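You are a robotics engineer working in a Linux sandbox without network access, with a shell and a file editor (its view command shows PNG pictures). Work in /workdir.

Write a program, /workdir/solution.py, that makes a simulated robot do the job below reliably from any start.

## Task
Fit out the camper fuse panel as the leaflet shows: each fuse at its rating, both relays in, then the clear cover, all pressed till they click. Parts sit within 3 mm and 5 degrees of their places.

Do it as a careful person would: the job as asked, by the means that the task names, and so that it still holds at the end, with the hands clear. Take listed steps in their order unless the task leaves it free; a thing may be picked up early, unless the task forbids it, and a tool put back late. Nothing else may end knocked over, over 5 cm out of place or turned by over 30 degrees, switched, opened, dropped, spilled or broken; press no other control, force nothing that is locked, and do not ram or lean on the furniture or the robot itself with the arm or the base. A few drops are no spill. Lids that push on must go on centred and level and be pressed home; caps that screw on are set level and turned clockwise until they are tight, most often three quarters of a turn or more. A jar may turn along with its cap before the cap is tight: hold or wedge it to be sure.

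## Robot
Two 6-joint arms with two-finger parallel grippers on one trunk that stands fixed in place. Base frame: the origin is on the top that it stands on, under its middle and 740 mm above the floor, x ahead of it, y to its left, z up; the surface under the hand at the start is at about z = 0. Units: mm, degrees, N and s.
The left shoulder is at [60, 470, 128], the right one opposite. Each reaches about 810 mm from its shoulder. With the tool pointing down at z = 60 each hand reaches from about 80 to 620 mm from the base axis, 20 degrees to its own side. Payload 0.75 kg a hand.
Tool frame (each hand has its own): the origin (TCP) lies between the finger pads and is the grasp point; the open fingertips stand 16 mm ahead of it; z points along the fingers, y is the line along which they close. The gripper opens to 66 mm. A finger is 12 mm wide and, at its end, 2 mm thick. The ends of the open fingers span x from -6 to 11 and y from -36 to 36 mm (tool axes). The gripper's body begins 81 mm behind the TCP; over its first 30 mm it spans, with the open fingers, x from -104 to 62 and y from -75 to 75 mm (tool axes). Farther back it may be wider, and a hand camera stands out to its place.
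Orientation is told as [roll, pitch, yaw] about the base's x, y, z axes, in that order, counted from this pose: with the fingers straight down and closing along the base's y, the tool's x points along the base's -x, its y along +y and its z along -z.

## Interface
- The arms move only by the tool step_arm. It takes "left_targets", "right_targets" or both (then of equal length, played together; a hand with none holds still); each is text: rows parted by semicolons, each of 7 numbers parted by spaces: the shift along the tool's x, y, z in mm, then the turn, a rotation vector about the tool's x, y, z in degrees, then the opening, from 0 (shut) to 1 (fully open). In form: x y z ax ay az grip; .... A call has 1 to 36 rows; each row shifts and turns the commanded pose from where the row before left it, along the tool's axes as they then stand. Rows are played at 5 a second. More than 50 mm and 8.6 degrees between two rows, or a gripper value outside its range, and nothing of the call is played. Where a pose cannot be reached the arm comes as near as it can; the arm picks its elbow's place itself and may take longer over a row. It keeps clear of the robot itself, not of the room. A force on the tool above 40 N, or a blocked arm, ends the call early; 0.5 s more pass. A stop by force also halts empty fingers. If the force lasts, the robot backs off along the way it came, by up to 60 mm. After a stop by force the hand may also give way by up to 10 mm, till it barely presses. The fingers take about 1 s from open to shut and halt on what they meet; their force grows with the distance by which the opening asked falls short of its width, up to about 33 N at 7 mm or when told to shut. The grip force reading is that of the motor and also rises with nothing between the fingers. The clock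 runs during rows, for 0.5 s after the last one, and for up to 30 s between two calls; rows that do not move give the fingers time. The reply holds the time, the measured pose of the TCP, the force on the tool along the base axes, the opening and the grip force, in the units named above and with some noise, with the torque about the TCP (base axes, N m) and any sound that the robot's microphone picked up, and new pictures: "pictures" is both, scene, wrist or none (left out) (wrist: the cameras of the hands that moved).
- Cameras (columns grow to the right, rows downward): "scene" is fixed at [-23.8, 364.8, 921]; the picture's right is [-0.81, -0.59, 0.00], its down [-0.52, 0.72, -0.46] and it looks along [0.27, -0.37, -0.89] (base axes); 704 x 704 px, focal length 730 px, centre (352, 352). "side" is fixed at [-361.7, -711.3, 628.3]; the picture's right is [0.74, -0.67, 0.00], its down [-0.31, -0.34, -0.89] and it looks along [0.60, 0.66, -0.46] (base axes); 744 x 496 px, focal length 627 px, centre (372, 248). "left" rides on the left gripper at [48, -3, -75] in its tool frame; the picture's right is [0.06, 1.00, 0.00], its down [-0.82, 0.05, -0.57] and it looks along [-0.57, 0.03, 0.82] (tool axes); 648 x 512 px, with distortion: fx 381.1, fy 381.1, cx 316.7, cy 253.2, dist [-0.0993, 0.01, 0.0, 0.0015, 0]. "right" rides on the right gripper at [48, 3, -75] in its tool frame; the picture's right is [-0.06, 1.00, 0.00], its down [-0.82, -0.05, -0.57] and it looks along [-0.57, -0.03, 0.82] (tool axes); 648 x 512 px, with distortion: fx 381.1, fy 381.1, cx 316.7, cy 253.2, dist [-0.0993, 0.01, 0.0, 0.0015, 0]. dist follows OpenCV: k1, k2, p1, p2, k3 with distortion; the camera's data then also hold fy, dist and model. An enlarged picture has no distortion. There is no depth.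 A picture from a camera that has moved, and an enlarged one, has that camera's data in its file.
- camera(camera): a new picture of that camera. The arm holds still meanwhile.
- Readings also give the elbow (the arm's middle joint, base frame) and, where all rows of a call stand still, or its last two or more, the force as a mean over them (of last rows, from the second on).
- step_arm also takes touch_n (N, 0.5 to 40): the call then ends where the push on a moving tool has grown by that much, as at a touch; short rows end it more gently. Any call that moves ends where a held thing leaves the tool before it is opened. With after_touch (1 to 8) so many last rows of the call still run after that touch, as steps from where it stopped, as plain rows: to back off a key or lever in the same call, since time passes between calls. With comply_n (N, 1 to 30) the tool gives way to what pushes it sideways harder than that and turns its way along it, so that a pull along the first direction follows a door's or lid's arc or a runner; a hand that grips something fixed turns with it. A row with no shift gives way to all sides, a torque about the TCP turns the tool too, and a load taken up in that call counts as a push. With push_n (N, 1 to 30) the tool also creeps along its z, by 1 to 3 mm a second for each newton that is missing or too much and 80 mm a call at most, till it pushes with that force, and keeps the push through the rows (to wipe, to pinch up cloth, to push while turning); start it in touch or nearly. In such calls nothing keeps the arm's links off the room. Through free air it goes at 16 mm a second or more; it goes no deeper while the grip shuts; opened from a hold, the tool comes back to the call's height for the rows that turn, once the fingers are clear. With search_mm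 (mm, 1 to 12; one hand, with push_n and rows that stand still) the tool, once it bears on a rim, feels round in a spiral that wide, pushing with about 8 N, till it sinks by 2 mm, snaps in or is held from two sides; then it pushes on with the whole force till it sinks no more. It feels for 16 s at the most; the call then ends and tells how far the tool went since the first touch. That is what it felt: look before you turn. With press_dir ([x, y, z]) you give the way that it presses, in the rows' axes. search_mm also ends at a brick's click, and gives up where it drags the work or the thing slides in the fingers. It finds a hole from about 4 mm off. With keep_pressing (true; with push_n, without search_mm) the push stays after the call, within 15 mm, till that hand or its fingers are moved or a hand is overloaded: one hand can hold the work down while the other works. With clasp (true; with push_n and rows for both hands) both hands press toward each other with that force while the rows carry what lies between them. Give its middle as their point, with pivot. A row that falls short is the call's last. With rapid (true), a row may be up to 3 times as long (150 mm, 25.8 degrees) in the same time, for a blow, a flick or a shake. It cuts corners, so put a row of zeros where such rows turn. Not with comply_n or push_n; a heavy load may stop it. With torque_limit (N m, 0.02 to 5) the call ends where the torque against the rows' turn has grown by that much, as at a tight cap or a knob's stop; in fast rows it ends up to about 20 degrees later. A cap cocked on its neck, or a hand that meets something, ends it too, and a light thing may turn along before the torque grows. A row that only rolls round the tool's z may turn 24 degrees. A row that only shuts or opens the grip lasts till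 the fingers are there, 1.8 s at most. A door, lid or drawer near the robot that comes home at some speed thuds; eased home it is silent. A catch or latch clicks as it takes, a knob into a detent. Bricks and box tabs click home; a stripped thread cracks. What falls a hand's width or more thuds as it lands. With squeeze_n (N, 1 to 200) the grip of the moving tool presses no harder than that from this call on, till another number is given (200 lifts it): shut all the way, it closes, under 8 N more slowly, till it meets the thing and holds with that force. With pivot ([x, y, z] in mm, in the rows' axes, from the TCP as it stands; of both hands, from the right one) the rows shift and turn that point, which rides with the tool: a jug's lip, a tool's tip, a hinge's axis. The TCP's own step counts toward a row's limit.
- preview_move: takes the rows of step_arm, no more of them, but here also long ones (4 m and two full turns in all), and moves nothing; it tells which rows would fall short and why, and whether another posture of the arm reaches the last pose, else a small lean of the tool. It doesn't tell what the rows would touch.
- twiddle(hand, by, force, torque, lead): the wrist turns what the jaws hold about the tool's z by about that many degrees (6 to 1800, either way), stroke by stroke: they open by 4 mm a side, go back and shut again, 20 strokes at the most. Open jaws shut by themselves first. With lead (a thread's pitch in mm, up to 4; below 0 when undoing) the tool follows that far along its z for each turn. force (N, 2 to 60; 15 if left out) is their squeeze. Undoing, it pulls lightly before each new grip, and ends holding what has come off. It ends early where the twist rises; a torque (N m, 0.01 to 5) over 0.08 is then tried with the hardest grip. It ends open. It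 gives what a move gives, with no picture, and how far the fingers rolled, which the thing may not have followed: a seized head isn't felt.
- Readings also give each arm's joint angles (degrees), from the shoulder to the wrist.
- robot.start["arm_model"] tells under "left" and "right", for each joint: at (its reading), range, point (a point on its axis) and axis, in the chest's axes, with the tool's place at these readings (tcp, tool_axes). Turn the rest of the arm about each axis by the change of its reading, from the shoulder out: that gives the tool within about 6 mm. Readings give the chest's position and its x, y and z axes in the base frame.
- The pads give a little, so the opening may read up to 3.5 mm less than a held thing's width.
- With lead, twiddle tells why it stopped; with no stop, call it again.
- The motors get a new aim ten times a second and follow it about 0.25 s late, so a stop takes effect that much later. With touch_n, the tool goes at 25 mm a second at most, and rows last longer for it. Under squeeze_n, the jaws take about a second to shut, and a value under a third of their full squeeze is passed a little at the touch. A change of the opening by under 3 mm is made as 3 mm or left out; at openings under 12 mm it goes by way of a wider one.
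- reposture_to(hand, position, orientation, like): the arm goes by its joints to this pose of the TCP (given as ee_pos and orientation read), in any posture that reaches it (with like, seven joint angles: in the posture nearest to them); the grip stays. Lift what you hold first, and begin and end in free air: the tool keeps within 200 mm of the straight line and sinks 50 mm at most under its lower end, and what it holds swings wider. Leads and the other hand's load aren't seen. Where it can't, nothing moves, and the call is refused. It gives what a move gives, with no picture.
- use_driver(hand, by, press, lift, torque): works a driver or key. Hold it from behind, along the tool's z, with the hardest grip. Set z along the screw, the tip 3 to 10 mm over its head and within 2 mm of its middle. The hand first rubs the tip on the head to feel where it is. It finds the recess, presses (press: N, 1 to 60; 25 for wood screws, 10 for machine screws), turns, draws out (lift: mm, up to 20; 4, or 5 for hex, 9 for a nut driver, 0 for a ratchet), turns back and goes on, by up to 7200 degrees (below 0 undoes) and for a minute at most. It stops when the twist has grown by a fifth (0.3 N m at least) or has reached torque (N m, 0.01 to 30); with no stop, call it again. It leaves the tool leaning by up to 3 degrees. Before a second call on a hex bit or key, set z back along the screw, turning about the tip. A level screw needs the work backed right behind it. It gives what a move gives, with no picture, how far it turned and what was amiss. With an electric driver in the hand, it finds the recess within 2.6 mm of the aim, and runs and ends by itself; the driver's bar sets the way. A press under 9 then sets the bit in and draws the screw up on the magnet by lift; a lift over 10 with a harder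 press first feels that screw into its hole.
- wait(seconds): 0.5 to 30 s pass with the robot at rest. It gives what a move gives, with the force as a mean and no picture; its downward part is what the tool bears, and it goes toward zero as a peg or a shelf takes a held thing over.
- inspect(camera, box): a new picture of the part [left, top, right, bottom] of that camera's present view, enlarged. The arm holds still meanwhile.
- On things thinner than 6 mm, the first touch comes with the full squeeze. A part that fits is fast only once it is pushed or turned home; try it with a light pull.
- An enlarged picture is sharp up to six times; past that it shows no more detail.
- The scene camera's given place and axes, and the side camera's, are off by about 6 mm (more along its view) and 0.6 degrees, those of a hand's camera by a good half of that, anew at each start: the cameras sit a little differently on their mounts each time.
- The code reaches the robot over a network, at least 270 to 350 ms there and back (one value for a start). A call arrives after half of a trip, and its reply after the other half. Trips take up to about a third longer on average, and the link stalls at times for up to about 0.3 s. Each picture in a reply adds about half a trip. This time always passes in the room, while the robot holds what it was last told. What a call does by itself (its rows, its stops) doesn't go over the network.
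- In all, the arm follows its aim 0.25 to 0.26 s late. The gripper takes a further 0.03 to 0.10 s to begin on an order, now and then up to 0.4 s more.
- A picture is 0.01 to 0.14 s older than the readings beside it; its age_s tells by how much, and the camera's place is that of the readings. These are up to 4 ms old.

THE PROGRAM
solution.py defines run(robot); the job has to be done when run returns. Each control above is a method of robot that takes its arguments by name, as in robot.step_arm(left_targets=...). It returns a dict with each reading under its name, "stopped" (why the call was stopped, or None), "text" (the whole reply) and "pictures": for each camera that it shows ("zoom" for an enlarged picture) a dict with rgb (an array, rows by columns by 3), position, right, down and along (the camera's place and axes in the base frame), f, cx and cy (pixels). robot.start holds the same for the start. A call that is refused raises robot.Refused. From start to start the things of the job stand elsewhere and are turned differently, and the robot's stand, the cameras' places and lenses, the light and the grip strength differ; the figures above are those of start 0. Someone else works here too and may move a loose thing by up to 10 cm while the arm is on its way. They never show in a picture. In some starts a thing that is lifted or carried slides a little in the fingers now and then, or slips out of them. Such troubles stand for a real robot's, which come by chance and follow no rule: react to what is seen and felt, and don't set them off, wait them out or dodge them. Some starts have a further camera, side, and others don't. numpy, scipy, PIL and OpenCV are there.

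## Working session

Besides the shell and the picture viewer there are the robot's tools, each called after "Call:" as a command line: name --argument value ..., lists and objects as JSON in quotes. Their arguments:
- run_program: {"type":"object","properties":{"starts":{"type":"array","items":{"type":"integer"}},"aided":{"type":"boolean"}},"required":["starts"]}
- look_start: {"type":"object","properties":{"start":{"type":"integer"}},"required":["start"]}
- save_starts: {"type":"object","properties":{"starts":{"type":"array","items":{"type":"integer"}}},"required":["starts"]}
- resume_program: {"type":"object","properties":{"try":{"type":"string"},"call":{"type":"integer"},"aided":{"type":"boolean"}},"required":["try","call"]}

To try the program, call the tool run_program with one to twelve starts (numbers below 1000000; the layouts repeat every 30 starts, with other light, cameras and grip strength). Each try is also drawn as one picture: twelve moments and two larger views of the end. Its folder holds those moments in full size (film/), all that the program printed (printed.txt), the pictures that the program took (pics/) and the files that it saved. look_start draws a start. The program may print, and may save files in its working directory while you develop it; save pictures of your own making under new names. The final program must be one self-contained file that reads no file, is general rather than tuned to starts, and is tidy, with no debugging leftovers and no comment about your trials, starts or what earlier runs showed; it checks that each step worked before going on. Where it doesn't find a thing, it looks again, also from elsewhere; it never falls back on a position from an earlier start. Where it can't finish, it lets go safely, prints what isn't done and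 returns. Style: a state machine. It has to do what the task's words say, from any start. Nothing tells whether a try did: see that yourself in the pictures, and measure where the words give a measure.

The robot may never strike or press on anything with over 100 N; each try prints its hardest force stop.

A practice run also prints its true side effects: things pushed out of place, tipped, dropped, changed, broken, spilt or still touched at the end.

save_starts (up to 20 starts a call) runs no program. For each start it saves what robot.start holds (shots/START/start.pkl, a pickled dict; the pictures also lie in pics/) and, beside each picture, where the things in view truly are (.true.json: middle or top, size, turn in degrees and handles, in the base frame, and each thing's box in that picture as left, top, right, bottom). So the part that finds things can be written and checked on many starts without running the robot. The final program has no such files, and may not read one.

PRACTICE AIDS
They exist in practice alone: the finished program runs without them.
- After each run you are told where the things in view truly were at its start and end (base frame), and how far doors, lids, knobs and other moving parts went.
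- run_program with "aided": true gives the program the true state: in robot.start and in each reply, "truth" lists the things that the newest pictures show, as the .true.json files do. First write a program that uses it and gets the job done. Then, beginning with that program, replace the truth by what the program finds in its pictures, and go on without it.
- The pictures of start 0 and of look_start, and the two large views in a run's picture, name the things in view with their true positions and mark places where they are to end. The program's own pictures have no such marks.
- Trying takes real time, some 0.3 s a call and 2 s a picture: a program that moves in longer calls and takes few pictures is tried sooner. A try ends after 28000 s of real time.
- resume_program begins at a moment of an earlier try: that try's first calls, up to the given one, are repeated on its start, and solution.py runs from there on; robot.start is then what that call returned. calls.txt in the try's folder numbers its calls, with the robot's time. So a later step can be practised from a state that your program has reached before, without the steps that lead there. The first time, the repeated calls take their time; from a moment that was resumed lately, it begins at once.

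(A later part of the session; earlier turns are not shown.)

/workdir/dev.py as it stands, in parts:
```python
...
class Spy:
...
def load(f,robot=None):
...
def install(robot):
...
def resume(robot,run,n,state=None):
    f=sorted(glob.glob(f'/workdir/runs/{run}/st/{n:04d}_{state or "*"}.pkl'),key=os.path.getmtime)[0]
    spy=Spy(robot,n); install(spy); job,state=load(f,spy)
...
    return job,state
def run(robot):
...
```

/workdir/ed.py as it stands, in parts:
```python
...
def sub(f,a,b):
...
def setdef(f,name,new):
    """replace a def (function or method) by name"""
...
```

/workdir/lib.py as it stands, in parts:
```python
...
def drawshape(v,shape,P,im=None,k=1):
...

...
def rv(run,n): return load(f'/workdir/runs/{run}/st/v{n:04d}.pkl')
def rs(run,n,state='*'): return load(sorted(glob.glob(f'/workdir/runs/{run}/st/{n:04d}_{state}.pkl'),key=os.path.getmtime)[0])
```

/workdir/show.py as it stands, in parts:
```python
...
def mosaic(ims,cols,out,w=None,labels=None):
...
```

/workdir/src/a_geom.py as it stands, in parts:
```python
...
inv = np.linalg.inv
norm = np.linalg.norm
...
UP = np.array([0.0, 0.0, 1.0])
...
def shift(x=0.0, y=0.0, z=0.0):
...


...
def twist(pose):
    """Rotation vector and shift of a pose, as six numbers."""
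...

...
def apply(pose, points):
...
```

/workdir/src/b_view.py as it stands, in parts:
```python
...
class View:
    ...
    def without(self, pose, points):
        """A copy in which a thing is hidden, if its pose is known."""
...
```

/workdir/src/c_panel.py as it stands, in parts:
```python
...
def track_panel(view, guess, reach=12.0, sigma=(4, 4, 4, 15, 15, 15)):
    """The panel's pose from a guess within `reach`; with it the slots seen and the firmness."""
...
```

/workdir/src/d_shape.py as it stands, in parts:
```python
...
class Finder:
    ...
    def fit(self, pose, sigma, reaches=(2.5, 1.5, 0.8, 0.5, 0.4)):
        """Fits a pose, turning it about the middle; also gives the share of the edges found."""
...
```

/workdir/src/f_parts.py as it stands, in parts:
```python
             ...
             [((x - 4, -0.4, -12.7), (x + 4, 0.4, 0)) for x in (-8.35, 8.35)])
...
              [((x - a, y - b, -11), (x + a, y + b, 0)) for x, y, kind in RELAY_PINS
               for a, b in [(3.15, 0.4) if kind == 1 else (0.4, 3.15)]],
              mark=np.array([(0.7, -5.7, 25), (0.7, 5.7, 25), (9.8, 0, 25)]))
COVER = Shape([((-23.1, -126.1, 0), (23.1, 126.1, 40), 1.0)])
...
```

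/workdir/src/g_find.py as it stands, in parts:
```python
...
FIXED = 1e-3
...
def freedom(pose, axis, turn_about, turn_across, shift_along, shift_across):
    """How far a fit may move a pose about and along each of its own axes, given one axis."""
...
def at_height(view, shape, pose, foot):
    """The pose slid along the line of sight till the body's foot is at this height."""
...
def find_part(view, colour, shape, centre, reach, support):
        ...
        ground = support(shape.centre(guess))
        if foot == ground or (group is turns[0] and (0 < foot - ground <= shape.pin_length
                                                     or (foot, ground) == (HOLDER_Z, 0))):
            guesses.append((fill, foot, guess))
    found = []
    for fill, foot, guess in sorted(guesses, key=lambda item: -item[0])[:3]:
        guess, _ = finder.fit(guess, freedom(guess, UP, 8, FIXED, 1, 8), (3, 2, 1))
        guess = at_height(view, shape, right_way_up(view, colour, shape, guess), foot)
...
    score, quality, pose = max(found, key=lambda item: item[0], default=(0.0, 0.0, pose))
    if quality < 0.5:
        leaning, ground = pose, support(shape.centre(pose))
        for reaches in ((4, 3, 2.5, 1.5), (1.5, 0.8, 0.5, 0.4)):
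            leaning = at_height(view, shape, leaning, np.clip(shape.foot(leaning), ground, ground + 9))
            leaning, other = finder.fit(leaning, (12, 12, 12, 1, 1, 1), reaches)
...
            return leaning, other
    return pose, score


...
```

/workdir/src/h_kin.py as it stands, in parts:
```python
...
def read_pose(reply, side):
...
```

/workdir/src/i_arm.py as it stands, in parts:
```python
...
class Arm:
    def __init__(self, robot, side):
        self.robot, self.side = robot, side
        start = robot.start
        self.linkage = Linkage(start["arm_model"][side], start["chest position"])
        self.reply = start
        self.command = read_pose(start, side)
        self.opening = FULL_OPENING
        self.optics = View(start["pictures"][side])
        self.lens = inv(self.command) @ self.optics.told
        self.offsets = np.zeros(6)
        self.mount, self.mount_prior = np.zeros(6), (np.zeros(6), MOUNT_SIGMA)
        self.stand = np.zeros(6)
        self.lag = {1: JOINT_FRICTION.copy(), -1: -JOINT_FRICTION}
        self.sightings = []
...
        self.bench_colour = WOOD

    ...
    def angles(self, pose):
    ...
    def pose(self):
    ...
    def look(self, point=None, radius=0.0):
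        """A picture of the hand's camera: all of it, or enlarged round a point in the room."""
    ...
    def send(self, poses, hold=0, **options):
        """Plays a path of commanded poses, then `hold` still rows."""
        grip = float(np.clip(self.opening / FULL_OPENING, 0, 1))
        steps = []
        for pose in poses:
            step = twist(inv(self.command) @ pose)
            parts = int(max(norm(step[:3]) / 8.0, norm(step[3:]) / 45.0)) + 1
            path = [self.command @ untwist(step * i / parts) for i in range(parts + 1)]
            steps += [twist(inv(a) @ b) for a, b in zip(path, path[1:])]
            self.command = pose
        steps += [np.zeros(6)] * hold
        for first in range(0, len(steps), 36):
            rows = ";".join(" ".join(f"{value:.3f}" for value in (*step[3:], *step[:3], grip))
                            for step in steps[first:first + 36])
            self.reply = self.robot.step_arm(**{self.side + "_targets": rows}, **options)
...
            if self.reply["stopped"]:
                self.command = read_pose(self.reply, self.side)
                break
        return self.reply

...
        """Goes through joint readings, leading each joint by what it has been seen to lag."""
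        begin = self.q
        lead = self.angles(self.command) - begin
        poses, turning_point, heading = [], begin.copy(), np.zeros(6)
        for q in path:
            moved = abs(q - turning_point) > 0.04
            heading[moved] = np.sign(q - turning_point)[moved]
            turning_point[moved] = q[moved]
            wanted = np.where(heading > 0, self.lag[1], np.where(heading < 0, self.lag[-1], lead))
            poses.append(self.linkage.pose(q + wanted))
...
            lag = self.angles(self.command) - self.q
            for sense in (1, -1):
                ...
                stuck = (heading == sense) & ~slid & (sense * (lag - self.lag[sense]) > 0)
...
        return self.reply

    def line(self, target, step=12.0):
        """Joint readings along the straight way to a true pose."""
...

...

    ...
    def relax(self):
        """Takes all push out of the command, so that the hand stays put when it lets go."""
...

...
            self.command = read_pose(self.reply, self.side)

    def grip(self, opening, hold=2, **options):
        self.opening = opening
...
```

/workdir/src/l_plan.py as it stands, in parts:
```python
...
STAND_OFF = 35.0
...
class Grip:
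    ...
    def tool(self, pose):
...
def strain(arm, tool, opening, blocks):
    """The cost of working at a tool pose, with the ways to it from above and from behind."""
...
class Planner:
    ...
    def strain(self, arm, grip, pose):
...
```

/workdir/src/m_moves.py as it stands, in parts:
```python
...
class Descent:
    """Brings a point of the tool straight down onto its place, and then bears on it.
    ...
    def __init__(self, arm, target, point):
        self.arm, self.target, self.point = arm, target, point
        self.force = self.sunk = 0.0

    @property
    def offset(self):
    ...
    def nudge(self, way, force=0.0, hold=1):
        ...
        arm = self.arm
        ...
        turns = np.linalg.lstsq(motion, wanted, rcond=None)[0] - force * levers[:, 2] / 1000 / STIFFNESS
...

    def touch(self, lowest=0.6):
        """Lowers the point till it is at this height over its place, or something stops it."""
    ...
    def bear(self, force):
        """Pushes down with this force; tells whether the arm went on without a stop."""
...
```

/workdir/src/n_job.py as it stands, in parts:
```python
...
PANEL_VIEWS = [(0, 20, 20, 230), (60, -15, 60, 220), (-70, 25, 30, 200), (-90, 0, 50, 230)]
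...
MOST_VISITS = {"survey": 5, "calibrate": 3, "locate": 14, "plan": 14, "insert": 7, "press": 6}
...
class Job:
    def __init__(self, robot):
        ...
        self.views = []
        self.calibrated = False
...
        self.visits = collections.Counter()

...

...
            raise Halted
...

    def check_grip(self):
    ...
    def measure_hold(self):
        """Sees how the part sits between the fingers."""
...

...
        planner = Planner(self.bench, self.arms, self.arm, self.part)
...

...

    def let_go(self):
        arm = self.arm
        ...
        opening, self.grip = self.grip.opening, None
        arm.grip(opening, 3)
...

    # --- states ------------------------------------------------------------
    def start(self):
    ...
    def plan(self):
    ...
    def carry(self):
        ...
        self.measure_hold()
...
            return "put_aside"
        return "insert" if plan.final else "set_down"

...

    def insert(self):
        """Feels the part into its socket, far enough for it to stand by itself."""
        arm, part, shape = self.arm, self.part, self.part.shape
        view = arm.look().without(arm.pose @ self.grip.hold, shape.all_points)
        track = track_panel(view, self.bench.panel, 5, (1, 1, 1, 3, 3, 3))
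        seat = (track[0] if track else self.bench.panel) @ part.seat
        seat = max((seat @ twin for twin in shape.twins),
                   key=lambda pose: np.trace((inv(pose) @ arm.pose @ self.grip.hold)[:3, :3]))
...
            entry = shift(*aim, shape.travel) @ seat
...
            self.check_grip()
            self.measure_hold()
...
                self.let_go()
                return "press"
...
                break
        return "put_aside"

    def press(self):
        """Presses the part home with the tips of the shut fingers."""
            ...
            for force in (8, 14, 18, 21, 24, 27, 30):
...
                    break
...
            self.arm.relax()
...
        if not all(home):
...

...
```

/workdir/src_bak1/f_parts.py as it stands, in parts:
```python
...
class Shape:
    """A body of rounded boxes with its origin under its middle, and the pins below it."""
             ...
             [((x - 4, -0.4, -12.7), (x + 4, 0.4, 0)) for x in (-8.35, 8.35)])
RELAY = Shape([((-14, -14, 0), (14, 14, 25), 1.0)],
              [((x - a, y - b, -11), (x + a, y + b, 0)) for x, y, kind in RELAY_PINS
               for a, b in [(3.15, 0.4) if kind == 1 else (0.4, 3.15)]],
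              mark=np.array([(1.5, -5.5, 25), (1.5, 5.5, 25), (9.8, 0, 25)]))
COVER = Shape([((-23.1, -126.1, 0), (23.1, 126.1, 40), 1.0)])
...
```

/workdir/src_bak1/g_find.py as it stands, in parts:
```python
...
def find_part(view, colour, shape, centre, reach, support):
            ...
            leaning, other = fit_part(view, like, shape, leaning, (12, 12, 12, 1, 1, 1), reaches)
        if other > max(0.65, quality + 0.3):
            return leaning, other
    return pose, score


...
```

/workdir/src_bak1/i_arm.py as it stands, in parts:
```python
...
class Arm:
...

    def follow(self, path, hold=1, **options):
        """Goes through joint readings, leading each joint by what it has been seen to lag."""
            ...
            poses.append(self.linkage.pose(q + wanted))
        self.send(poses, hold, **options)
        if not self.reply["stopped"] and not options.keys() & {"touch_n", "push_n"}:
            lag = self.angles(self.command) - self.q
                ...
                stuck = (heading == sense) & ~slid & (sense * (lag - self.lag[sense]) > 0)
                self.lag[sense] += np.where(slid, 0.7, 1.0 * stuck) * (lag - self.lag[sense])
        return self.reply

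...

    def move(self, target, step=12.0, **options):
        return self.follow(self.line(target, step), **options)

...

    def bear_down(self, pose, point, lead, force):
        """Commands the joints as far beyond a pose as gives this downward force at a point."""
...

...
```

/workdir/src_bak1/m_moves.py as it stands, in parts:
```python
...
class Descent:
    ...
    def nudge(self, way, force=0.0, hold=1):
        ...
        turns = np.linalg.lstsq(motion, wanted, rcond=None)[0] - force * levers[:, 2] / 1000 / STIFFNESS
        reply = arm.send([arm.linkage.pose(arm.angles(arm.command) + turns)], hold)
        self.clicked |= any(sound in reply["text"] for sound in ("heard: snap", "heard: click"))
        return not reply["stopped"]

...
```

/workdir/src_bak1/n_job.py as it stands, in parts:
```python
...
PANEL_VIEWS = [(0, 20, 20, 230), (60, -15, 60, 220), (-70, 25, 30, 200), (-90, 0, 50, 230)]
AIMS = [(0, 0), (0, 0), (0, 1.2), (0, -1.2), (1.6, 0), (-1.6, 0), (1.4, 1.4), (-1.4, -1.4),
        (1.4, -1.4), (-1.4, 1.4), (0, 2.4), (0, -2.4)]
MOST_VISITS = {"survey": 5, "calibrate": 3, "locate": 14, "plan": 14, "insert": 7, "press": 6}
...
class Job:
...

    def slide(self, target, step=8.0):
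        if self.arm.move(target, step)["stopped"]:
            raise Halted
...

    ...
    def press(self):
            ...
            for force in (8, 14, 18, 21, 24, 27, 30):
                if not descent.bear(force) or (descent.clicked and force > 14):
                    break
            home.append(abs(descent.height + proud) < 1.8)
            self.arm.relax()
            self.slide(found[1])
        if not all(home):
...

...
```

```bash
cd /workdir; python - <<'E'
from ed import *
sub('f_parts.py','RELAY = Shape([((-14, -14, 0), (14, 14, 25), 1.0)],','RELAY = Shape([((-14, -14, 0), (14, 14, 25), 1.6)],')
sub('f_parts.py','(1.5, -5.5, 25), (1.5, 5.5, 25), (9.8, 0, 25)','(0.7, -5.7, 25), (0.7, 5.7, 25), (9.8, 0, 25)')
sub('g_find.py','''        guess, quality = finder.fit(guess, freedom(guess, UP, 5, FIXED, FIXED, 5))
        found.append(((fill + quality) / 2, quality, guess))''','''        guess, quality = finder.fit(guess, freedom(guess, UP, 5, FIXED, 0.3, 5))
        found.append(((fill + quality) / 2, quality, at_height(view, shape, guess, foot)))''')
sub('g_find.py','''        if other > max(0.65, quality + 0.3):
            return leaning, other''','''        if other > max(0.65, quality + 0.3) and abs(leaning[2, :3]).max() < 0.99:
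            return leaning, other''')
# arm
sub('i_arm.py','''        self.sightings = []
        self.bench_colour''','''        self.sightings = []
        self.clicks = 0
        self.bench_colour''')
sub('i_arm.py','''            if self.reply["stopped"]:
                self.command = read_pose(self.reply, self.side)
                break
''','''            sounds = " ".join(line for line in self.reply["text"].splitlines() if "heard:" in line)
            self.clicks += sounds.count("snap") + sounds.count("click") - sounds.count("pop")
            if self.reply["stopped"]:
                self.command = read_pose(self.reply, self.side)
                break
''')
sub('i_arm.py','def follow(self, path, hold=1, **options):','def follow(self, path, hold=1, learn=True):')
sub('i_arm.py','''        self.send(poses, hold, **options)
        if not self.reply["stopped"] and not options.keys() & {"touch_n", "push_n"}:''','''        if not self.send(poses, hold)["stopped"] and learn:''')
sub('i_arm.py','''                self.lag[sense] += np.where(slid, 0.7, 1.0 * stuck) * (lag - self.lag[sense])
''','''                change = np.where(slid, 0.6, 1.0 * stuck) * (lag - self.lag[sense])
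                self.lag[sense] += np.clip(change, -0.7, 0.7)
''')
sub('i_arm.py','''    def move(self, target, step=12.0, **options):
        return self.follow(self.line(target, step), **options)''','''    def move(self, target, step=12.0, learn=True):
        return self.follow(self.line(target, step), learn=learn)''')
setdef('i_arm.py','bear_down','''
    def seek(self, reach, force):
        """Feels round in a spiral for a socket under the tool, and pushes into it."""
        down = [float(value) for value in self.command[:3, :3].T @ -UP]
        if not self.send([], 3, push_n=force, search_mm=reach, press_dir=down)["stopped"]:
            # The search has moved the robot's aim; a stop by touch sets it to the known pose.
            self.send([shift(z=0.7 * i) @ self.command for i in range(1, 9)], touch_n=0.5)
            self.command = read_pose(self.reply, self.side)
''')
sub('m_moves.py','''        self.force = self.sunk = 0.0
        self.clicked = False
''','''        self.force = self.sunk = 0.0
''')
sub('m_moves.py','''        reply = arm.send([arm.linkage.pose(arm.angles(arm.command) + turns)], hold)
        self.clicked |= any(sound in reply["text"] for sound in ("heard: snap", "heard: click"))
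        return not reply["stopped"]''','''        return not arm.send([arm.linkage.pose(arm.angles(arm.command) + turns)], hold)["stopped"]''')
sub('n_job.py','''    def slide(self, target, step=8.0):
        if self.arm.move(target, step)["stopped"]:''','''    def slide(self, target, step=8.0, learn=True):
        if self.arm.move(target, step, learn)["stopped"]:''')
sub('n_job.py','''        arm.grip(opening, 3)
        self.slide(arm.pose @ shift(z=-STAND_OFF))

''','''        arm.grip(opening, 3)
        self.slide(arm.pose @ shift(z=-STAND_OFF), learn=False)

''')
setdef('n_job.py','insert','''
    def insert(self):
        """Feels the part into its socket, far enough for it to stand by itself."""
        arm, part, shape = self.arm, self.part, self.part.shape
        view = arm.look().without(arm.pose @ self.grip.hold, shape.all_points)
        track = track_panel(view, self.bench.panel, 5, (1, 1, 1, 3, 3, 3))
        seat = (track[0] if track else self.bench.panel) @ part.seat
        seat = max((seat @ twin for twin in shape.twins),
                   key=lambda pose: np.trace((inv(pose) @ arm.pose @ self.grip.hold)[:3, :3]))
        self.clicks_before = self.clicks()
        for aim in AIMS:
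            entry = shift(*aim, shape.travel) @ seat
            tip = apply(self.grip.hold, (0, 0, -shape.pin_length))
            descent = Descent(arm, self.grip.tool(entry), tip)
            descent.touch(1.5)
            arm.seek(3, 10)
            self.check_grip()
            self.measure_hold()
            error = twist(inv(seat) @ arm.pose @ self.grip.hold)
            print("     SEEK", error, "tool", arm.pose[:3, :3].T @ (apply(arm.pose @ self.grip.hold, (0, 0, -shape.pin_length)) - seat[:3, 3]) * [1, 1, 0])
            if error[5] < shape.travel - 3 and norm(error[:3]) < 12 and norm(error[3:5]) < 5:
                self.let_go()
                return "press"
            self.slide(shift(z=22) @ descent.target, 3, learn=False)
            if not self.can_place(seat):
                break
        return "put_aside"
''')
sub('n_job.py','''        planner = Planner(self.bench, self.arms, self.arm, self.part)
        if planner.strain(self.arm, self.grip, shift(z=2) @ plan.target) == np.inf:
            return "put_aside"
''','''        if not self.can_place(plan.target):
            return "put_aside"
''')
sub('n_job.py','''    def let_go(self):''','''    def can_place(self, pose):
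        planner = Planner(self.bench, self.arms, self.arm, self.part)
        return planner.strain(self.arm, self.grip, shift(z=4) @ pose) < np.inf

    def clicks(self):
        return sum(arm.clicks for arm in self.arms)

    def let_go(self):''')
sub('n_job.py','''                if not descent.bear(force) or (descent.clicked and force > 14):
                    break
            home.append(abs(descent.height + proud) < 1.8)
            self.arm.relax()
            self.slide(found[1])''','''                if not descent.bear(force) or (self.clicks() > self.clicks_before and force > 14):
                    break
            print("     PRESS height", descent.height + proud, "clicks", self.clicks() - self.clicks_before)
            home.append(abs(descent.height + proud) < (4 if self.clicks() > self.clicks_before else 1.5))
            self.arm.relax()
            self.slide(found[1], learn=False)''')
sub('n_job.py','''AIMS = [(0, 0), (0, 0), (0, 1.2), (0, -1.2), (1.6, 0), (-1.6, 0), (1.4, 1.4), (-1.4, -1.4),
        (1.4, -1.4), (-1.4, 1.4), (0, 2.4), (0, -2.4)]''','''AIMS = [(0, 0), (0, 0), (0, 2), (0, -2), (2, 0), (-2, 0)]''')
sub('n_job.py','''        self.calibrated = False
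''','''        self.calibrated = False
        self.clicks_before = 0
''')
sub('dev.py',"spy=Spy(robot,n); install(spy); job,state=load(f,spy); return job,state","""spy=Spy(robot,n); install(spy); job,state=load(f,spy)
    for a in job.arms: a.__dict__.setdefault('clicks',0)
    job.__dict__.setdefault('clicks_before',0)
    return job,state""")
E
cat > e.py <<'E'
def run(robot):
    job,state=resume(robot,'017_start2',115,'insert'); job.run(state)
E
sh mk.sh; python -c "import solution"; grep -h "heard" runs/*/printed.txt | sed 's/.*heard/heard/' | cut -c1-90 | sort | uniq -c | sort -rn | head
```

```text
     11 heard: snap']
      1 heard: pop']
```

Call:
resume_program --try "017_start2" --call 115 --aided true

```text
start 2: the program ran to its end; ended at 1026 s after 464 calls; force stops 0; side effects: none; picture: runs/023_start2/film.png
truly, at the start (base frame, mm): blue blade fuse middle [242.0, 257.0, 24.0], turned -109.0 degrees; yellow blade fuse middle [229.0, 219.0, 24.0], turned -109.0 degrees; orange blade fuse middle [203.0, 143.0, 24.0], turned -109.0 degrees; green blade fuse middle [189.0, 106.0, 24.0], turned -109.0 degrees; red blade fuse middle [176.0, 68.0, 24.0], turned -109.0 degrees; cube relay middle [98.0, -79.0, 14.0], turned 173.0 degrees; cube relay middle [178.0, -279.0, 14.0], turned 57.0 degrees; clear fuse cover middle [364.0, -304.0, 20.0], turned 11.0 degrees; relay holder middle [225.0, -125.0, 10.0], turned -90.0 degrees; purple blade fuse middle [216.0, 181.0, 24.0], turned -109.0 degrees; fuse holder middle [209.0, 162.0, 10.0], turned -109.0 degrees; leaflet middle [589.0, -21.0, 133.0], turned -87.0 degrees; padlock middle [640.0, 470.0, 8.0], turned -50.0 degrees
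truly, at the end (base frame, mm): blue blade fuse middle [350.0, -40.0, 35.0], turned -90.0 degrees; yellow blade fuse middle [350.0, -9.0, 35.0], turned 90.0 degrees; orange blade fuse middle [350.0, -71.0, 34.0], turned 90.0 degrees; green blade fuse middle [350.0, 53.0, 34.0], turned -90.0 degrees; red blade fuse middle [350.0, 22.0, 35.0], turned -90.0 degrees; cube relay middle [117.0, -24.0, 14.0], turned 172.0 degrees; cube relay middle [349.0, -151.0, 38.0], turned -90.0 degrees; clear fuse cover middle [350.0, -50.0, 42.0], turned -90.0 degrees; safety goggles middle [620.0, -550.0, 37.0], turned -76.0 degrees; purple blade fuse middle [213.0, 182.0, 24.0], turned -109.0 degrees; fuse holder middle [207.0, 164.0, 10.0], turned -109.0 degrees; padlock middle [640.0, 470.0, 8.0], turned -50.0 degrees; relay holder middle [225.0, -125.0, 10.0], turned -90.0 degrees
ot [ 0.88 -0.63  0.19]
       F8 [-0.22  0.38  0.12] [ 3.4  4.6 17.9]
       F14 [-0.28  0.4   0.11] [ 7.4  8.  20.8]
       F18 [-0.41  0.32 -0.07] [ 4.5  5.  23.6]
       F21 [-0.42 -0.22 -0.68] [ 5.8  8.2 24.4]
       F24 [-0.4  -0.23 -1.08] [ 7.   6.8 28.4]
       F27 [-0.74 -0.23 -2.09] [11.2 10.8 30.3]
       F30 [-0.61 -0.25 -2.71] [ 9.9 10.  31.5]
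     PRESS height 1.48064615683138 clicks 0
   !! 505 ['heard: snap']
[506] t=903 next_part second relay right
[506] t=903 locate cover right
     find_cover v508 q=0.91 [   0.     -0.    100.57  356.61 -304.76    0.  ] moved [-0.   -0.   -1.43  5.47 12.53  0.  ]
[508] t=906 plan cover right
     plan right 0 > 0 open 60 cost 0.0 final cpu 0.1
[508] t=906 pick cover right
     find_cover v510 q=0.94 [   0.     -0.    100.7   355.05 -305.37   -0.  ] moved [ 0.   -0.    0.12 -0.32  1.65 -0.  ]
     find_again v510 q=0.94 fill=0.25 [ 0.   -0.    0.12 -0.32  1.65 -0.  ]
     find_held v517 q=0.94 w=46.7 [ 0.  0.  0.  0.  0. -0.]
[518] t=926 carry cover right
     find_held v519 q=0.94 w=46.7 [ 0.  0.  0.  0.  0. -0.]
     find_held v522 q=0.94 w=46.7 [ 0.  0.  0.  0.  0. -0.]
[522] t=939 insert cover right
     panel here v523 None
     touch 7 [ 0.42  0.77 -0.59] F [1.3 4.4 3.3] rot [ 0.58 -0.16  0.18]
   !! 531 ['the right tool went since the first touch: [-0.1, 0.9, -3.2]', 'heard: snap', 'stopped in row 3 (right hand): it sank and bears again, or is held from two sides; the commanded pose is now the measured one']
     find_held v532 q=0.94 w=46.7 [ 0.  0.  0.  0.  0. -0.]
     SEEK [ 1.47 -0.38  0.09  0.55  3.7   1.93] tool [ 3.74  0.57 -0.  ]
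[535] t=957 press cover right
     touch 7 [-0.08  0.4  -0.47] F [2.1 2.1 4.5] rot [ 0.83 -0.36  0.12]
       F8 [-0.48  0.36 -1.78] [-2.9 -4.1  9.3]
       F14 [-0.56  0.45 -1.88] [ 4.9  6.6 22. ]
       F18 [-0.62  0.47 -1.89] [ 5.7  9.2 25.9]
     PRESS height 0.03549952352867436 clicks 1
     touch 6 [-0.28 -0.48  0.6 ] F [ 7.9 12.8  0.7] rot [ 0.34 -0.25 -0.08]
       F8 [-1.04 -1.52 -0.5 ] [1.5 2.4 1.6]
       F14 [-1.33 -1.85 -0.68] [3.1 6.  7.4]
       F18 [-1.28 -1.8  -0.78] [ 8.  13.  17.2]
     PRESS height 1.1505107707169522 clicks 1
     touch 9 [-0.36 -0.26 -0.29] F [0.5 0.8 3.5] rot [ 0.87 -0.71  0.09]
       F8 [-0.79 -0.74 -1.77] [ 4.4  6.5 16.7]
       F14 [-0.86 -0.76 -1.8 ] [ 5.3  7.4 23.2]
       F18 [-0.93 -0.68 -1.82] [ 4.1  4.3 22.7]
     PRESS height 0.11035815416515149 clicks 1
[578] t=1018 next_part cover right
[578] t=1018 finish  right
```

```bash
cd /workdir; cut -c1-190 runs/023_start2/printed.txt | head -230
```

```text
[115] t=0 insert 50 A fuse left
     panel here v116 (14, array([ 0.04, -0.12,  0.01,  0.06, -0.32,  0.02]))
     touch 7 [-0.03  1.    0.66] F [ 4.3 -6.2  7.2] rot [0.03 0.4  0.19]
   !! 124 ['the left tool went since the first touch: [0.6, 0.4, -6.7]', 'stopped in row 3 (left hand): it sank and bears again, or is held from two sides; the commanded pose is now the meas
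     find_held v125 q=0.92 w=28.2 [-0.05 -0.17  0.31 -0.02  0.16  0.5 ]
     SEEK [-0.23  0.04  0.53  0.67  2.    6.76] tool [1.94 0.65 0.  ]
[128] t=239 press 50 A fuse left
     touch 7 [ 0.28 -0.44 -0.25] F [ 1.9 -3.1  4.3] rot [-0.49 -0.25 -0.29]
       F8 [ 0.02 -0.1  -1.5 ] [  7.9 -10.9  16.7]
       F14 [-0.8   0.27 -2.09] [-5.7  5.9 13.2]
   !! 140 ['heard: snap']
       F18 [-1.17  0.25 -6.01] [-2.3  1.8 16.6]
     PRESS height 0.8908439910450703 clicks 1
[142] t=258 next_part 50 A fuse left
[142] t=258 locate 20 A fuse left
     find_part v144 q=0.86 [228.6  219.99  30.7 ] up [-0. -0.  1.] moved [-1.4  -0.01  0.7 ]
[144] t=262 plan 20 A fuse left
     plan left -10 > -10 open 43 cost 0.1 final cpu 0.1
[144] t=262 pick 20 A fuse left
     find_again v146 q=1.00 fill=0.79 [ 0.    0.   -0.16  0.18  0.46  0.21]
     find_held v153 q=0.93 w=28.2 [ 0.12 -0.07  0.14 -0.2   0.44  0.22]
[154] t=280 carry 20 A fuse left
     find_held v155 q=0.93 w=28.2 [-0.19 -0.33  0.36 -0.02  0.19  0.7 ]
     find_held v158 q=0.90 w=28.2 [ 0.14  0.83 -0.43 -0.09 -0.16 -0.13]
[158] t=296 insert 20 A fuse left
     panel here v159 (4, array([-0.16, -0.29,  0.03, -0.1 ,  0.03,  0.41]))
     touch 7 [-0.11 -0.67  0.91] F [ 1.9 -2.8  4.8] rot [-0.18 -0.1  -0.  ]
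   !! 167 ['the left tool went since the first touch: [-0.5, 1.0, -5.0]', 'stopped in row 3 (left hand): it sank and bears again, or is held from two sides; the commanded pose is now the mea
     find_held v168 q=0.91 w=28.2 [-0.04 -0.64  0.22  0.07 -0.24 -0.21]
     SEEK [ 2.54  1.23  0.12 -1.    0.2   4.46] tool [-1.07 -1.07  0.  ]
[171] t=322 press 20 A fuse left
     touch 10 [0.42 0.01 1.01] F [  9.  -10.5  13.9] rot [-0.55 -0.36 -0.02]
       F8 [0.55 0.97 0.89] [  8.1 -10.9  17.8]
       F14 [0.4  1.43 0.75] [ 10.1 -14.5  22.3]
       F18 [0.3  1.63 0.55] [ 11.2 -15.8  28. ]
       F21 [0.18 1.61 0.46] [  9.6 -11.8  31.1]
       F24 [0.1  1.63 0.45] [ 4.2 -5.2 27. ]
       F27 [0.01 1.63 0.35] [ 1.1 -0.4 28.7]
       F30 [-0.09  1.63  0.35] [ 5.1 -5.6 34.2]
     PRESS height 5.179061752040337 clicks 0
[192] t=350 press 20 A fuse left
     touch 6 [-0.15 -0.06  0.31] F [ 2.1 -2.2  3.9] rot [-0.15 -0.06 -0.15]
       F8 [-0.27  0.54 -0.69] [ 6.2 -9.2 18.1]
       F14 [-0.19  0.93 -1.35] [ 2.3 -2.6 20.3]
   !! 203 ['heard: snap']
       F18 [ 0.12  1.28 -2.8 ] [ 1.  -0.9 17.3]
     PRESS height 2.0246158947908093 clicks 1
[205] t=367 next_part 20 A fuse left
[205] t=367 locate 60 A fuse left
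     find_part v207 q=0.80 [238.2  258.96  30.7 ] up [-0.  0.  1.] moved [-6.8   1.46  0.7 ]
[207] t=372 plan 60 A fuse left
     plan left -10 > -10 open 43 cost 0.2 final cpu 0.1
[207] t=372 pick 60 A fuse left
     find_again v209 q=0.91 fill=0.61 [ 0.    0.    0.03 -0.1   0.23 -0.79]
     find_held v216 q=0.93 w=28.2 [-0.15  0.49 -0.17  0.12 -0.37 -0.2 ]
[217] t=388 carry 60 A fuse left
     find_held v218 q=0.98 w=28.2 [ 0.21  0.28  0.13 -0.06 -0.11  0.27]
     find_held v221 q=0.88 w=28.2 [-1.02 -1.09 -0.28  0.19 -0.33  0.45]
[221] t=398 insert 60 A fuse left
     panel here v222 (2, array([-0.16, -0.49,  0.02, -0.08,  0.24,  0.55]))
     touch 7 [0.08 0.32 0.23] F [ 4.  -5.   9.4] rot [-0.03  0.08  0.05]
   !! 230 ['the left tool went since the first touch: [1.1, -1.1, -7.6]', 'stopped in row 3 (left hand): it sank and bears again, or is held from two sides; the commanded pose is now the mea
     find_held v231 q=0.90 w=28.2 [ 0.32  0.16  0.11 -0.01  0.17 -0.06]
     SEEK [-0.5  -0.16 -0.07  1.23 -1.    5.39] tool [-0.17 -1.26  0.  ]
[234] t=416 press 60 A fuse left
     touch 10 [ 0.12 -1.31  0.76] F [  7.1 -13.1  13.1] rot [-0.91 -0.29 -0.23]
       F8 [0.09 0.6  0.07] [-2.6  2.3 13.8]
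       F14 [ 0.09  0.71 -0.23] [  5.2 -10.5  23.4]
       F18 [-0.06  0.62 -0.61] [  6.7 -12.   28.4]
   !! 250 ['heard: snap']
       F21 [-0.39  2.36 -5.08] [-6.5  9.2 18.1]
     PRESS height 0.8476815974583296 clicks 1
[252] t=440 next_part 60 A fuse left
[252] t=440 locate 40 A fuse left
     find_part v254 q=0.92 [199.52 146.04  30.7 ] up [-0. -0.  1.] moved [-2.98  1.04  0.7 ]
[254] t=444 plan 40 A fuse left
     plan left -20 > -20 open 43 cost 0.5 final cpu 0.1
[254] t=444 pick 40 A fuse left
     find_again v256 q=1.00 fill=0.83 [ 0.    0.    0.26 -0.01  0.02  0.85]
     find_held v263 q=0.89 w=28.2 [ 0.46 -0.11 -0.15 -0.27  1.59 -0.46]
[264] t=467 carry 40 A fuse left
     find_held v265 q=0.86 w=28.2 [-0.07 -0.31  0.08  0.06 -0.02  0.04]
     find_held v268 q=0.81 w=28.2 [ 0.57  0.68  0.05 -0.27 -0.19 -1.13]
[268] t=482 insert 40 A fuse left
     panel here v269 (4, array([-0.21, -0.58,  0.04,  0.08,  0.17,  0.62]))
     touch 6 [-0.03  0.95  1.  ] F [ 2.9 -5.4  4.5] rot [ 0.28 -0.05 -0.23]
   !! 276 ['the left tool went since the first touch: [0.3, -1.1, -4.3]', 'stopped in row 3 (left hand): it sank and bears again, or is held from two sides; the commanded pose is now the mea
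     find_held v277 q=0.93 w=28.2 [-3.79  1.07 -0.05 -0.28 -0.8   1.4 ]
     SEEK [-2.78  1.33 -0.31 -1.78  1.19  5.45] tool [-1.94 -2.08  0.  ]
[280] t=505 press 40 A fuse left
     touch 13 [ 0.31 -0.19  1.11] F [ 1.8 -1.   3. ] rot [-1.   -0.49  0.28]
       F8 [-0.24  2.09  0.68] [ 11.  -14.3  13.5]
       F14 [-0.23  2.36  0.52] [ 1.5 -2.6 14.1]
       F18 [-0.27  2.57  0.45] [ 2.9 -3.2 18.6]
       F21 [-0.28  2.65  0.27] [ 1.5 -0.5 19.2]
       F24 [-0.38  2.65  0.17] [ 4.1 -4.3 25.3]
       F27 [-1.19  2.9  -1.75] [ 6.4 -6.8 30.7]
       F30 [-1.13  2.91 -2.13] [ 1.5  0.6 30. ]
     PRESS height 4.107717429359116 clicks 0
   !! 303 ['heard: snap']
[304] t=537 press 40 A fuse left
     touch 7 [ 0.42 -0.41 -0.12] F [ 2.1 -3.6  3.8] rot [-0.29 -0.01 -0.03]
       F8 [-0.52  2.17 -4.43] [-0.2  0.5  9.4]
       F14 [-0.36  2.79 -4.82] [  7.2 -10.2  21.7]
       F18 [ 0.2   2.84 -5.16] [ 3.5 -4.  23.9]
     PRESS height 1.074373152094747 clicks 1
[318] t=556 next_part 40 A fuse left
[318] t=556 locate first relay left
     find_part v320 q=0.00 [ 101.76 -108.27   12.17] up [0. 1. 0.] moved [  4.26 -30.77  -5.83]
[320] t=560 locate first relay left
     find_part v322 q=0.39 [ 314.05 -131.07   41.5 ] up [-0. -0.  1.] moved [-35.95  21.43  23.5 ]
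[322] t=567 locate first relay left
     find_part v325 q=0.78 [ 169.27 -281.7    14.  ] up [-0. -1.  0.] moved [ 1.77  3.3  -4.  ]
[325] t=579 plan first relay right
     plan right 0 > 0 open 42 cost 8.3 ('station', array([ 133.75, -229.17,   14.  ]), array([ 0., -1.,  0.])) cpu 2.5
[325] t=579 pick first relay right
     find_again v327 q=0.74 fill=0.89 [-0.   -0.82  0.    0.42  0.03  0.24]
     find_held v334 q=0.76 w=26.9 [ 2.27  1.    1.37 -0.77  1.45 -1.67]
[335] t=600 carry first relay right
     find_held v336 q=0.83 w=26.9 [-0.27 -0.34 -0.71  0.24 -0.11 -0.09]
     find_held v338 q=0.85 w=26.9 [-0.28 -1.33 -1.79  0.26  0.18 -0.06]
[338] t=606 set_down first relay right
     touch 7 [0.19 0.5  0.25] F [0.7 1.3 5.4] rot [ 2.18 -1.07 -0.08]
       F3 [0.02 0.2  0.06] [-0.8  2.  11.7]
[349] t=622 locate first relay right
     find_part v351 q=0.92 [ 140.19 -241.96   14.  ] up [ 0. -1.  0.] moved [ 0.19 -1.96  0.  ]
[351] t=624 plan first relay right
     plan right 0 > 0 open 42 cost 8.3 ('station', array([ 133.75, -229.17,   14.  ]), array([ 0., -1.,  0.])) cpu 3.9
[351] t=624 pick first relay right
     find_again v353 q=0.95 fill=0.95 [-0.    0.2  -0.    0.1   0.26 -0.33]
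     find_held v358 q=0.79 w=26.9 [ 1.71  0.4  -0.43 -0.24  1.03 -0.66]
[359] t=641 carry first relay right
     find_held v360 q=0.82 w=26.9 [-0.22 -0.67 -0.42 -0.11  0.41 -0.34]
     find_held v362 q=0.82 w=26.9 [-0.12  0.06  0.09  0.01 -0.09  0.04]
[362] t=644 set_down first relay right
     touch 7 [1.25 0.36 0.41] F [0.7 0.3 5.6] rot [ 2.04 -0.87 -0.06]
       F3 [1.03 0.22 0.01] [ 0.4  1.6 10.5]
[373] t=659 locate first relay right
     find_part v375 q=0.92 [ 141.3  -242.13   14.  ] up [ 0. -1.  0.] moved [ 1.3  -2.13  0.  ]
[375] t=661 plan first relay right
     plan right 0 > 0 open 42 cost 8.3 ('station', array([ 133.75, -229.17,   14.  ]), array([ 0., -1.,  0.])) cpu 4.1
[375] t=661 pick first relay right
     find_again v377 q=0.93 fill=0.96 [-0.    0.08 -0.   -0.03  0.35 -0.22]
     find_held v383 q=0.79 w=26.9 [-0.71 -0.25 -0.78 -0.16 -0.03  0.18]
[384] t=680 carry first relay right
     find_held v385 q=0.83 w=26.9 [ 0.89  0.29  0.45 -0.26  0.76 -0.41]
     find_held v387 q=0.82 w=26.9 [ 1.45 -0.17 -0.4   0.01  0.71 -0.32]
[387] t=682 set_down first relay right
     touch 7 [0.19 0.41 0.13] F [-0.3  1.3 10.5] rot [ 1.9  -0.77 -0.13]
       F3 [ 0.11  0.62 -0.09] [-0.7  0.  11.5]
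[398] t=698 locate first relay right
     find_part v400 q=0.93 [ 138.63 -240.83   14.  ] up [ 0. -1.  0.] moved [-1.37 -0.83  0.  ]
[400] t=700 plan first relay right
     plan right 45 > -45 open 42 cost 6.1 ('station', array([ 140., -240.,   11.]), array([0., 0., 1.])) cpu 4.2
[400] t=700 pick first relay right
     find_again v402 q=0.85 fill=0.81 [-0.   -1.07 -0.   -0.01  0.48 -0.8 ]
     find_held v409 q=0.85 w=26.9 [14.39  1.65  0.12 -1.02  6.37 -3.09]
[410] t=726 carry first relay right
     find_held v411 q=0.73 w=26.9 [-5.95  0.2   0.35 -0.24 -2.78 -0.39]
     find_held v414 q=0.83 w=26.9 [-8.45 -1.73 -0.82  0.75 -4.01  4.93]
[414] t=736 set_down first relay right
     touch 8 [-0.01 -0.26  0.58] F [-0.9  1.8  3.5] rot [1.45 0.33 0.28]
       F3 [-0.13 -0.38 -0.41] [-1.6  3.6 10.6]
[426] t=753 locate first relay right
     find_part v428 q=0.79 [ 140.94 -240.79   23.5 ] up [-0.  0.  1.] moved [ 0.94 -0.79  0.  ]
[428] t=758 plan first relay right
     plan right 0 > 0 open 40 cost 2.1 final cpu 0.1
[428] t=758 pick first relay right
     find_again v430 q=0.98 fill=0.95 [ 0.   -0.   -0.62  0.04  0.17 -0.12]
     find_held v435 q=0.92 w=26.9 [-0.18 -0.61 -0.51 -0.02 -0.96 -0.23]
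[436] t=774 carry first relay right
     find_held v437 q=0.92 w=26.9 [ 0.03  0.33  0.21 -0.18 -0.24 -0.34]
     find_held v440 q=0.86 w=26.9 [-1.36  0.58 -0.01 -0.05  0.48  1.38]
[440] t=789 insert first relay right
     panel here v441 None
     touch 3 [ 1.5  -1.61  1.18] F [ 6.7  7.9 -2.4] rot [0.03 0.31 0.21]
   !! 445 ['the right tool went since the first touch: [-3.6, 1.5, -6.4]', 'stopped in row 3 (right hand): it sank and bears again, or is held from two sides; the commanded pose is now the m
     find_held v446 q=0.94 w=26.9 [-3.91  0.7   0.08 -0.31 -1.45  1.15]
     SEEK [-2.19 -1.05  0.04  0.02  1.    6.32] tool [0.31 0.06 0.  ]
[449] t=808 press first relay right
     touch 6 [ 0.27  0.1  -0.44] F [0.4 0.1 4. ] rot [ 0.22 -0.08 -0.11]
       F8 [ 0.77 -0.27 -1.23] [ 0.8  0.5 13.1]
       F14 [-0.08 -0.55 -2.11] [ 2.6  3.  19.4]
       F18 [-0.17 -0.79 -2.92] [ 3.9  4.8 21.4]
       F21 [-0.24 -1.22 -4.54] [ 1.4  2.3 21.6]
   !! 462 ['heard: snap']
       F24 [ 0.55 -0.28 -6.4 ] [ 9.7  9.9 30.1]
     PRESS height -0.07971014038069413 clicks 1
[464] t=829 next_part first relay right
[464] t=829 locate second relay right
     find_part v466 q=0.93 [ 346.12 -110.88   41.5 ] up [-0. -0.  1.] moved [ 6.12 -3.38 23.5 ]
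[466] t=830 plan second relay right
     plan right 0 > 0 open 42 cost 0.0 final cpu 0.1
[466] t=830 pick second relay right
     find_again v468 q=0.85 fill=1.00 [-0.    0.    0.09  0.09  0.25  1.11]
     find_held v472 q=0.85 w=26.9 [-1.66 -0.12 -0.17 -0.25  0.47 -0.32]
   !! 473 ['heard: pop']
[473] t=842 carry second relay right
     find_held v474 q=0.80 w=26.9 [ 0.15 -0.07  0.12  0.02  0.08  0.02]
     find_held v476 q=0.88 w=26.9 [ 0.26 -0.03 -0.25 -0.02 -0.13 -0.64]
[476] t=847 insert second relay right
     panel here v477 (2, array([ 0.19, -0.1 ,  0.05,  0.38, -0.12, -0.07]))
     touch 6 [ 0.2  -0.14  0.25] F [1.4 1.6 3.7] rot [ 0.88 -0.69 -0.1 ]
   !! 484 ['the right tool went since the first touch: [-1.2, 0.9, -3.5]']
   !! 485 ["stopped in row 2 (right hand): the force on the tool changed by as much as was asked; the commanded pose now lies on the row's line, as far along as the tool got"]
     find_held v486 q=0.90 w=26.9 [-1.    0.23  0.78 -0.05 -0.3   0.26]
     SEEK [-0.59 -2.92 -0.34 -0.7   0.49  4.6 ] tool [ 0.22 -0.47  0.  ]
[489] t=879 press second relay right
     touch 6 [-0.29  0.56  0.3 ] F [0.2 0.7 7.2] rot [ 0.88 -0.63  0.19]
       F8 [-0.22  0.38  0.12] [ 3.4  4.6 17.9]
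       F14 [-0.28  0.4   0.11] [ 7.4  8.  20.8]
       F18 [-0.41  0.32 -0.07] [ 4.5  5.  23.6]
       F21 [-0.42 -0.22 -0.68] [ 5.8  8.2 24.4]
       F24 [-0.4  -0.23 -1.08] [ 7.   6.8 28.4]
       F27 [-0.74 -0.23 -2.09] [11.2 10.8 30.3]
       F30 [-0.61 -0.25 -2.71] [ 9.9 10.  31.5]
     PRESS height 1.48064615683138 clicks 0
   !! 505 ['heard: snap']
[506] t=903 next_part second relay right
[506] t=903 locate cover right
     find_cover v508 q=0.91 [   0.     -0.    100.57  356.61 -304.76    0.  ] moved [-0.   -0.   -1.43  5.47 12.53  0.  ]
[508] t=906 plan cover right
     plan right 0 > 0 open 60 cost 0.0 final cpu 0.1
[508] t=906 pick cover right
     find_cover v510 q=0.94 [   0.     -0.    100.7   355.05 -305.37   -0.  ] moved [ 0.   -0.    0.12 -0.32  1.65 -0.  ]
     find_again v510 q=0.94 fill=0.25 [ 0.   -0.    0.12 -0.32  1.65 -0.  ]
     find_held v517 q=0.94 w=46.7 [ 0.  0.  0.  0.  0. -0.]
[518] t=926 carry cover right
     find_held v519 q=0.94 w=46.7 [ 0.  0.  0.  0.  0. -0.]
     find_held v522 q=0.94 w=46.7 [ 0.  0.  0.  0.  0. -0.]
```

View /workdir/runs/023_start2/film.png

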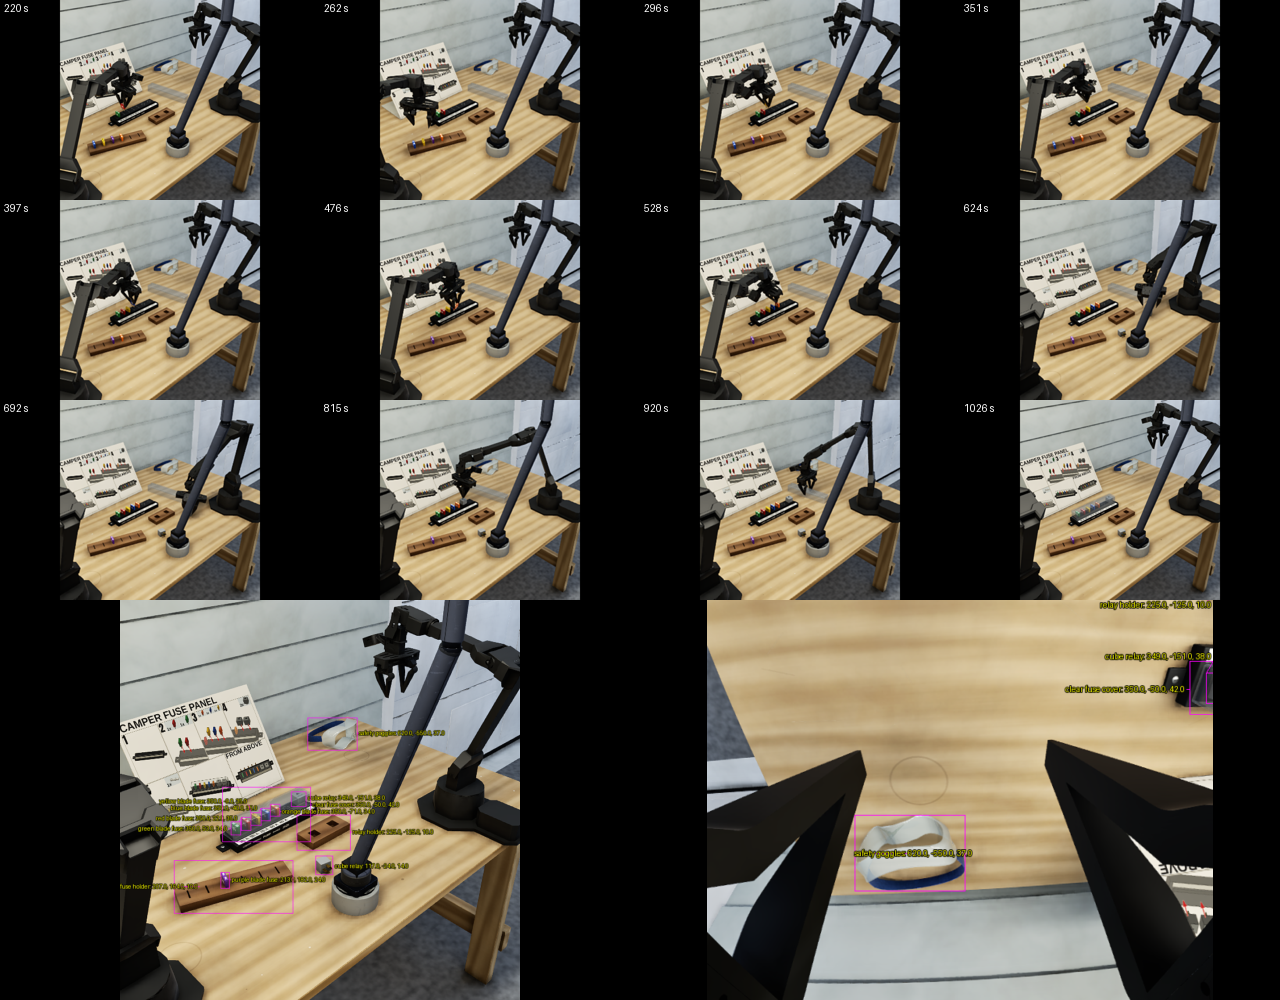

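```bash
cd /workdir; cat > t24.py <<'E'
from lib import *
R='023_start2'; ims=[]
for n,m,st in((334,335,'carry'),(409,410,'carry'),(414,414,'set_down'),(435,436,'carry'),(440,440,'insert'),(441,440,'insert'),(510,518,'carry'),(517,518,'carry'),(523,522,'insert'),(532,522,'insert')):
    v=rv(R,n); j=rs(R,m,st)[0]
    ims.append(drawshape(v,j.part.shape,v.tool@j.grip.hold if n!=510 else j.part.pose))
mosaic(ims,5,'v/a.png',390)
E
python t24.py
```

```text
(no output)
```

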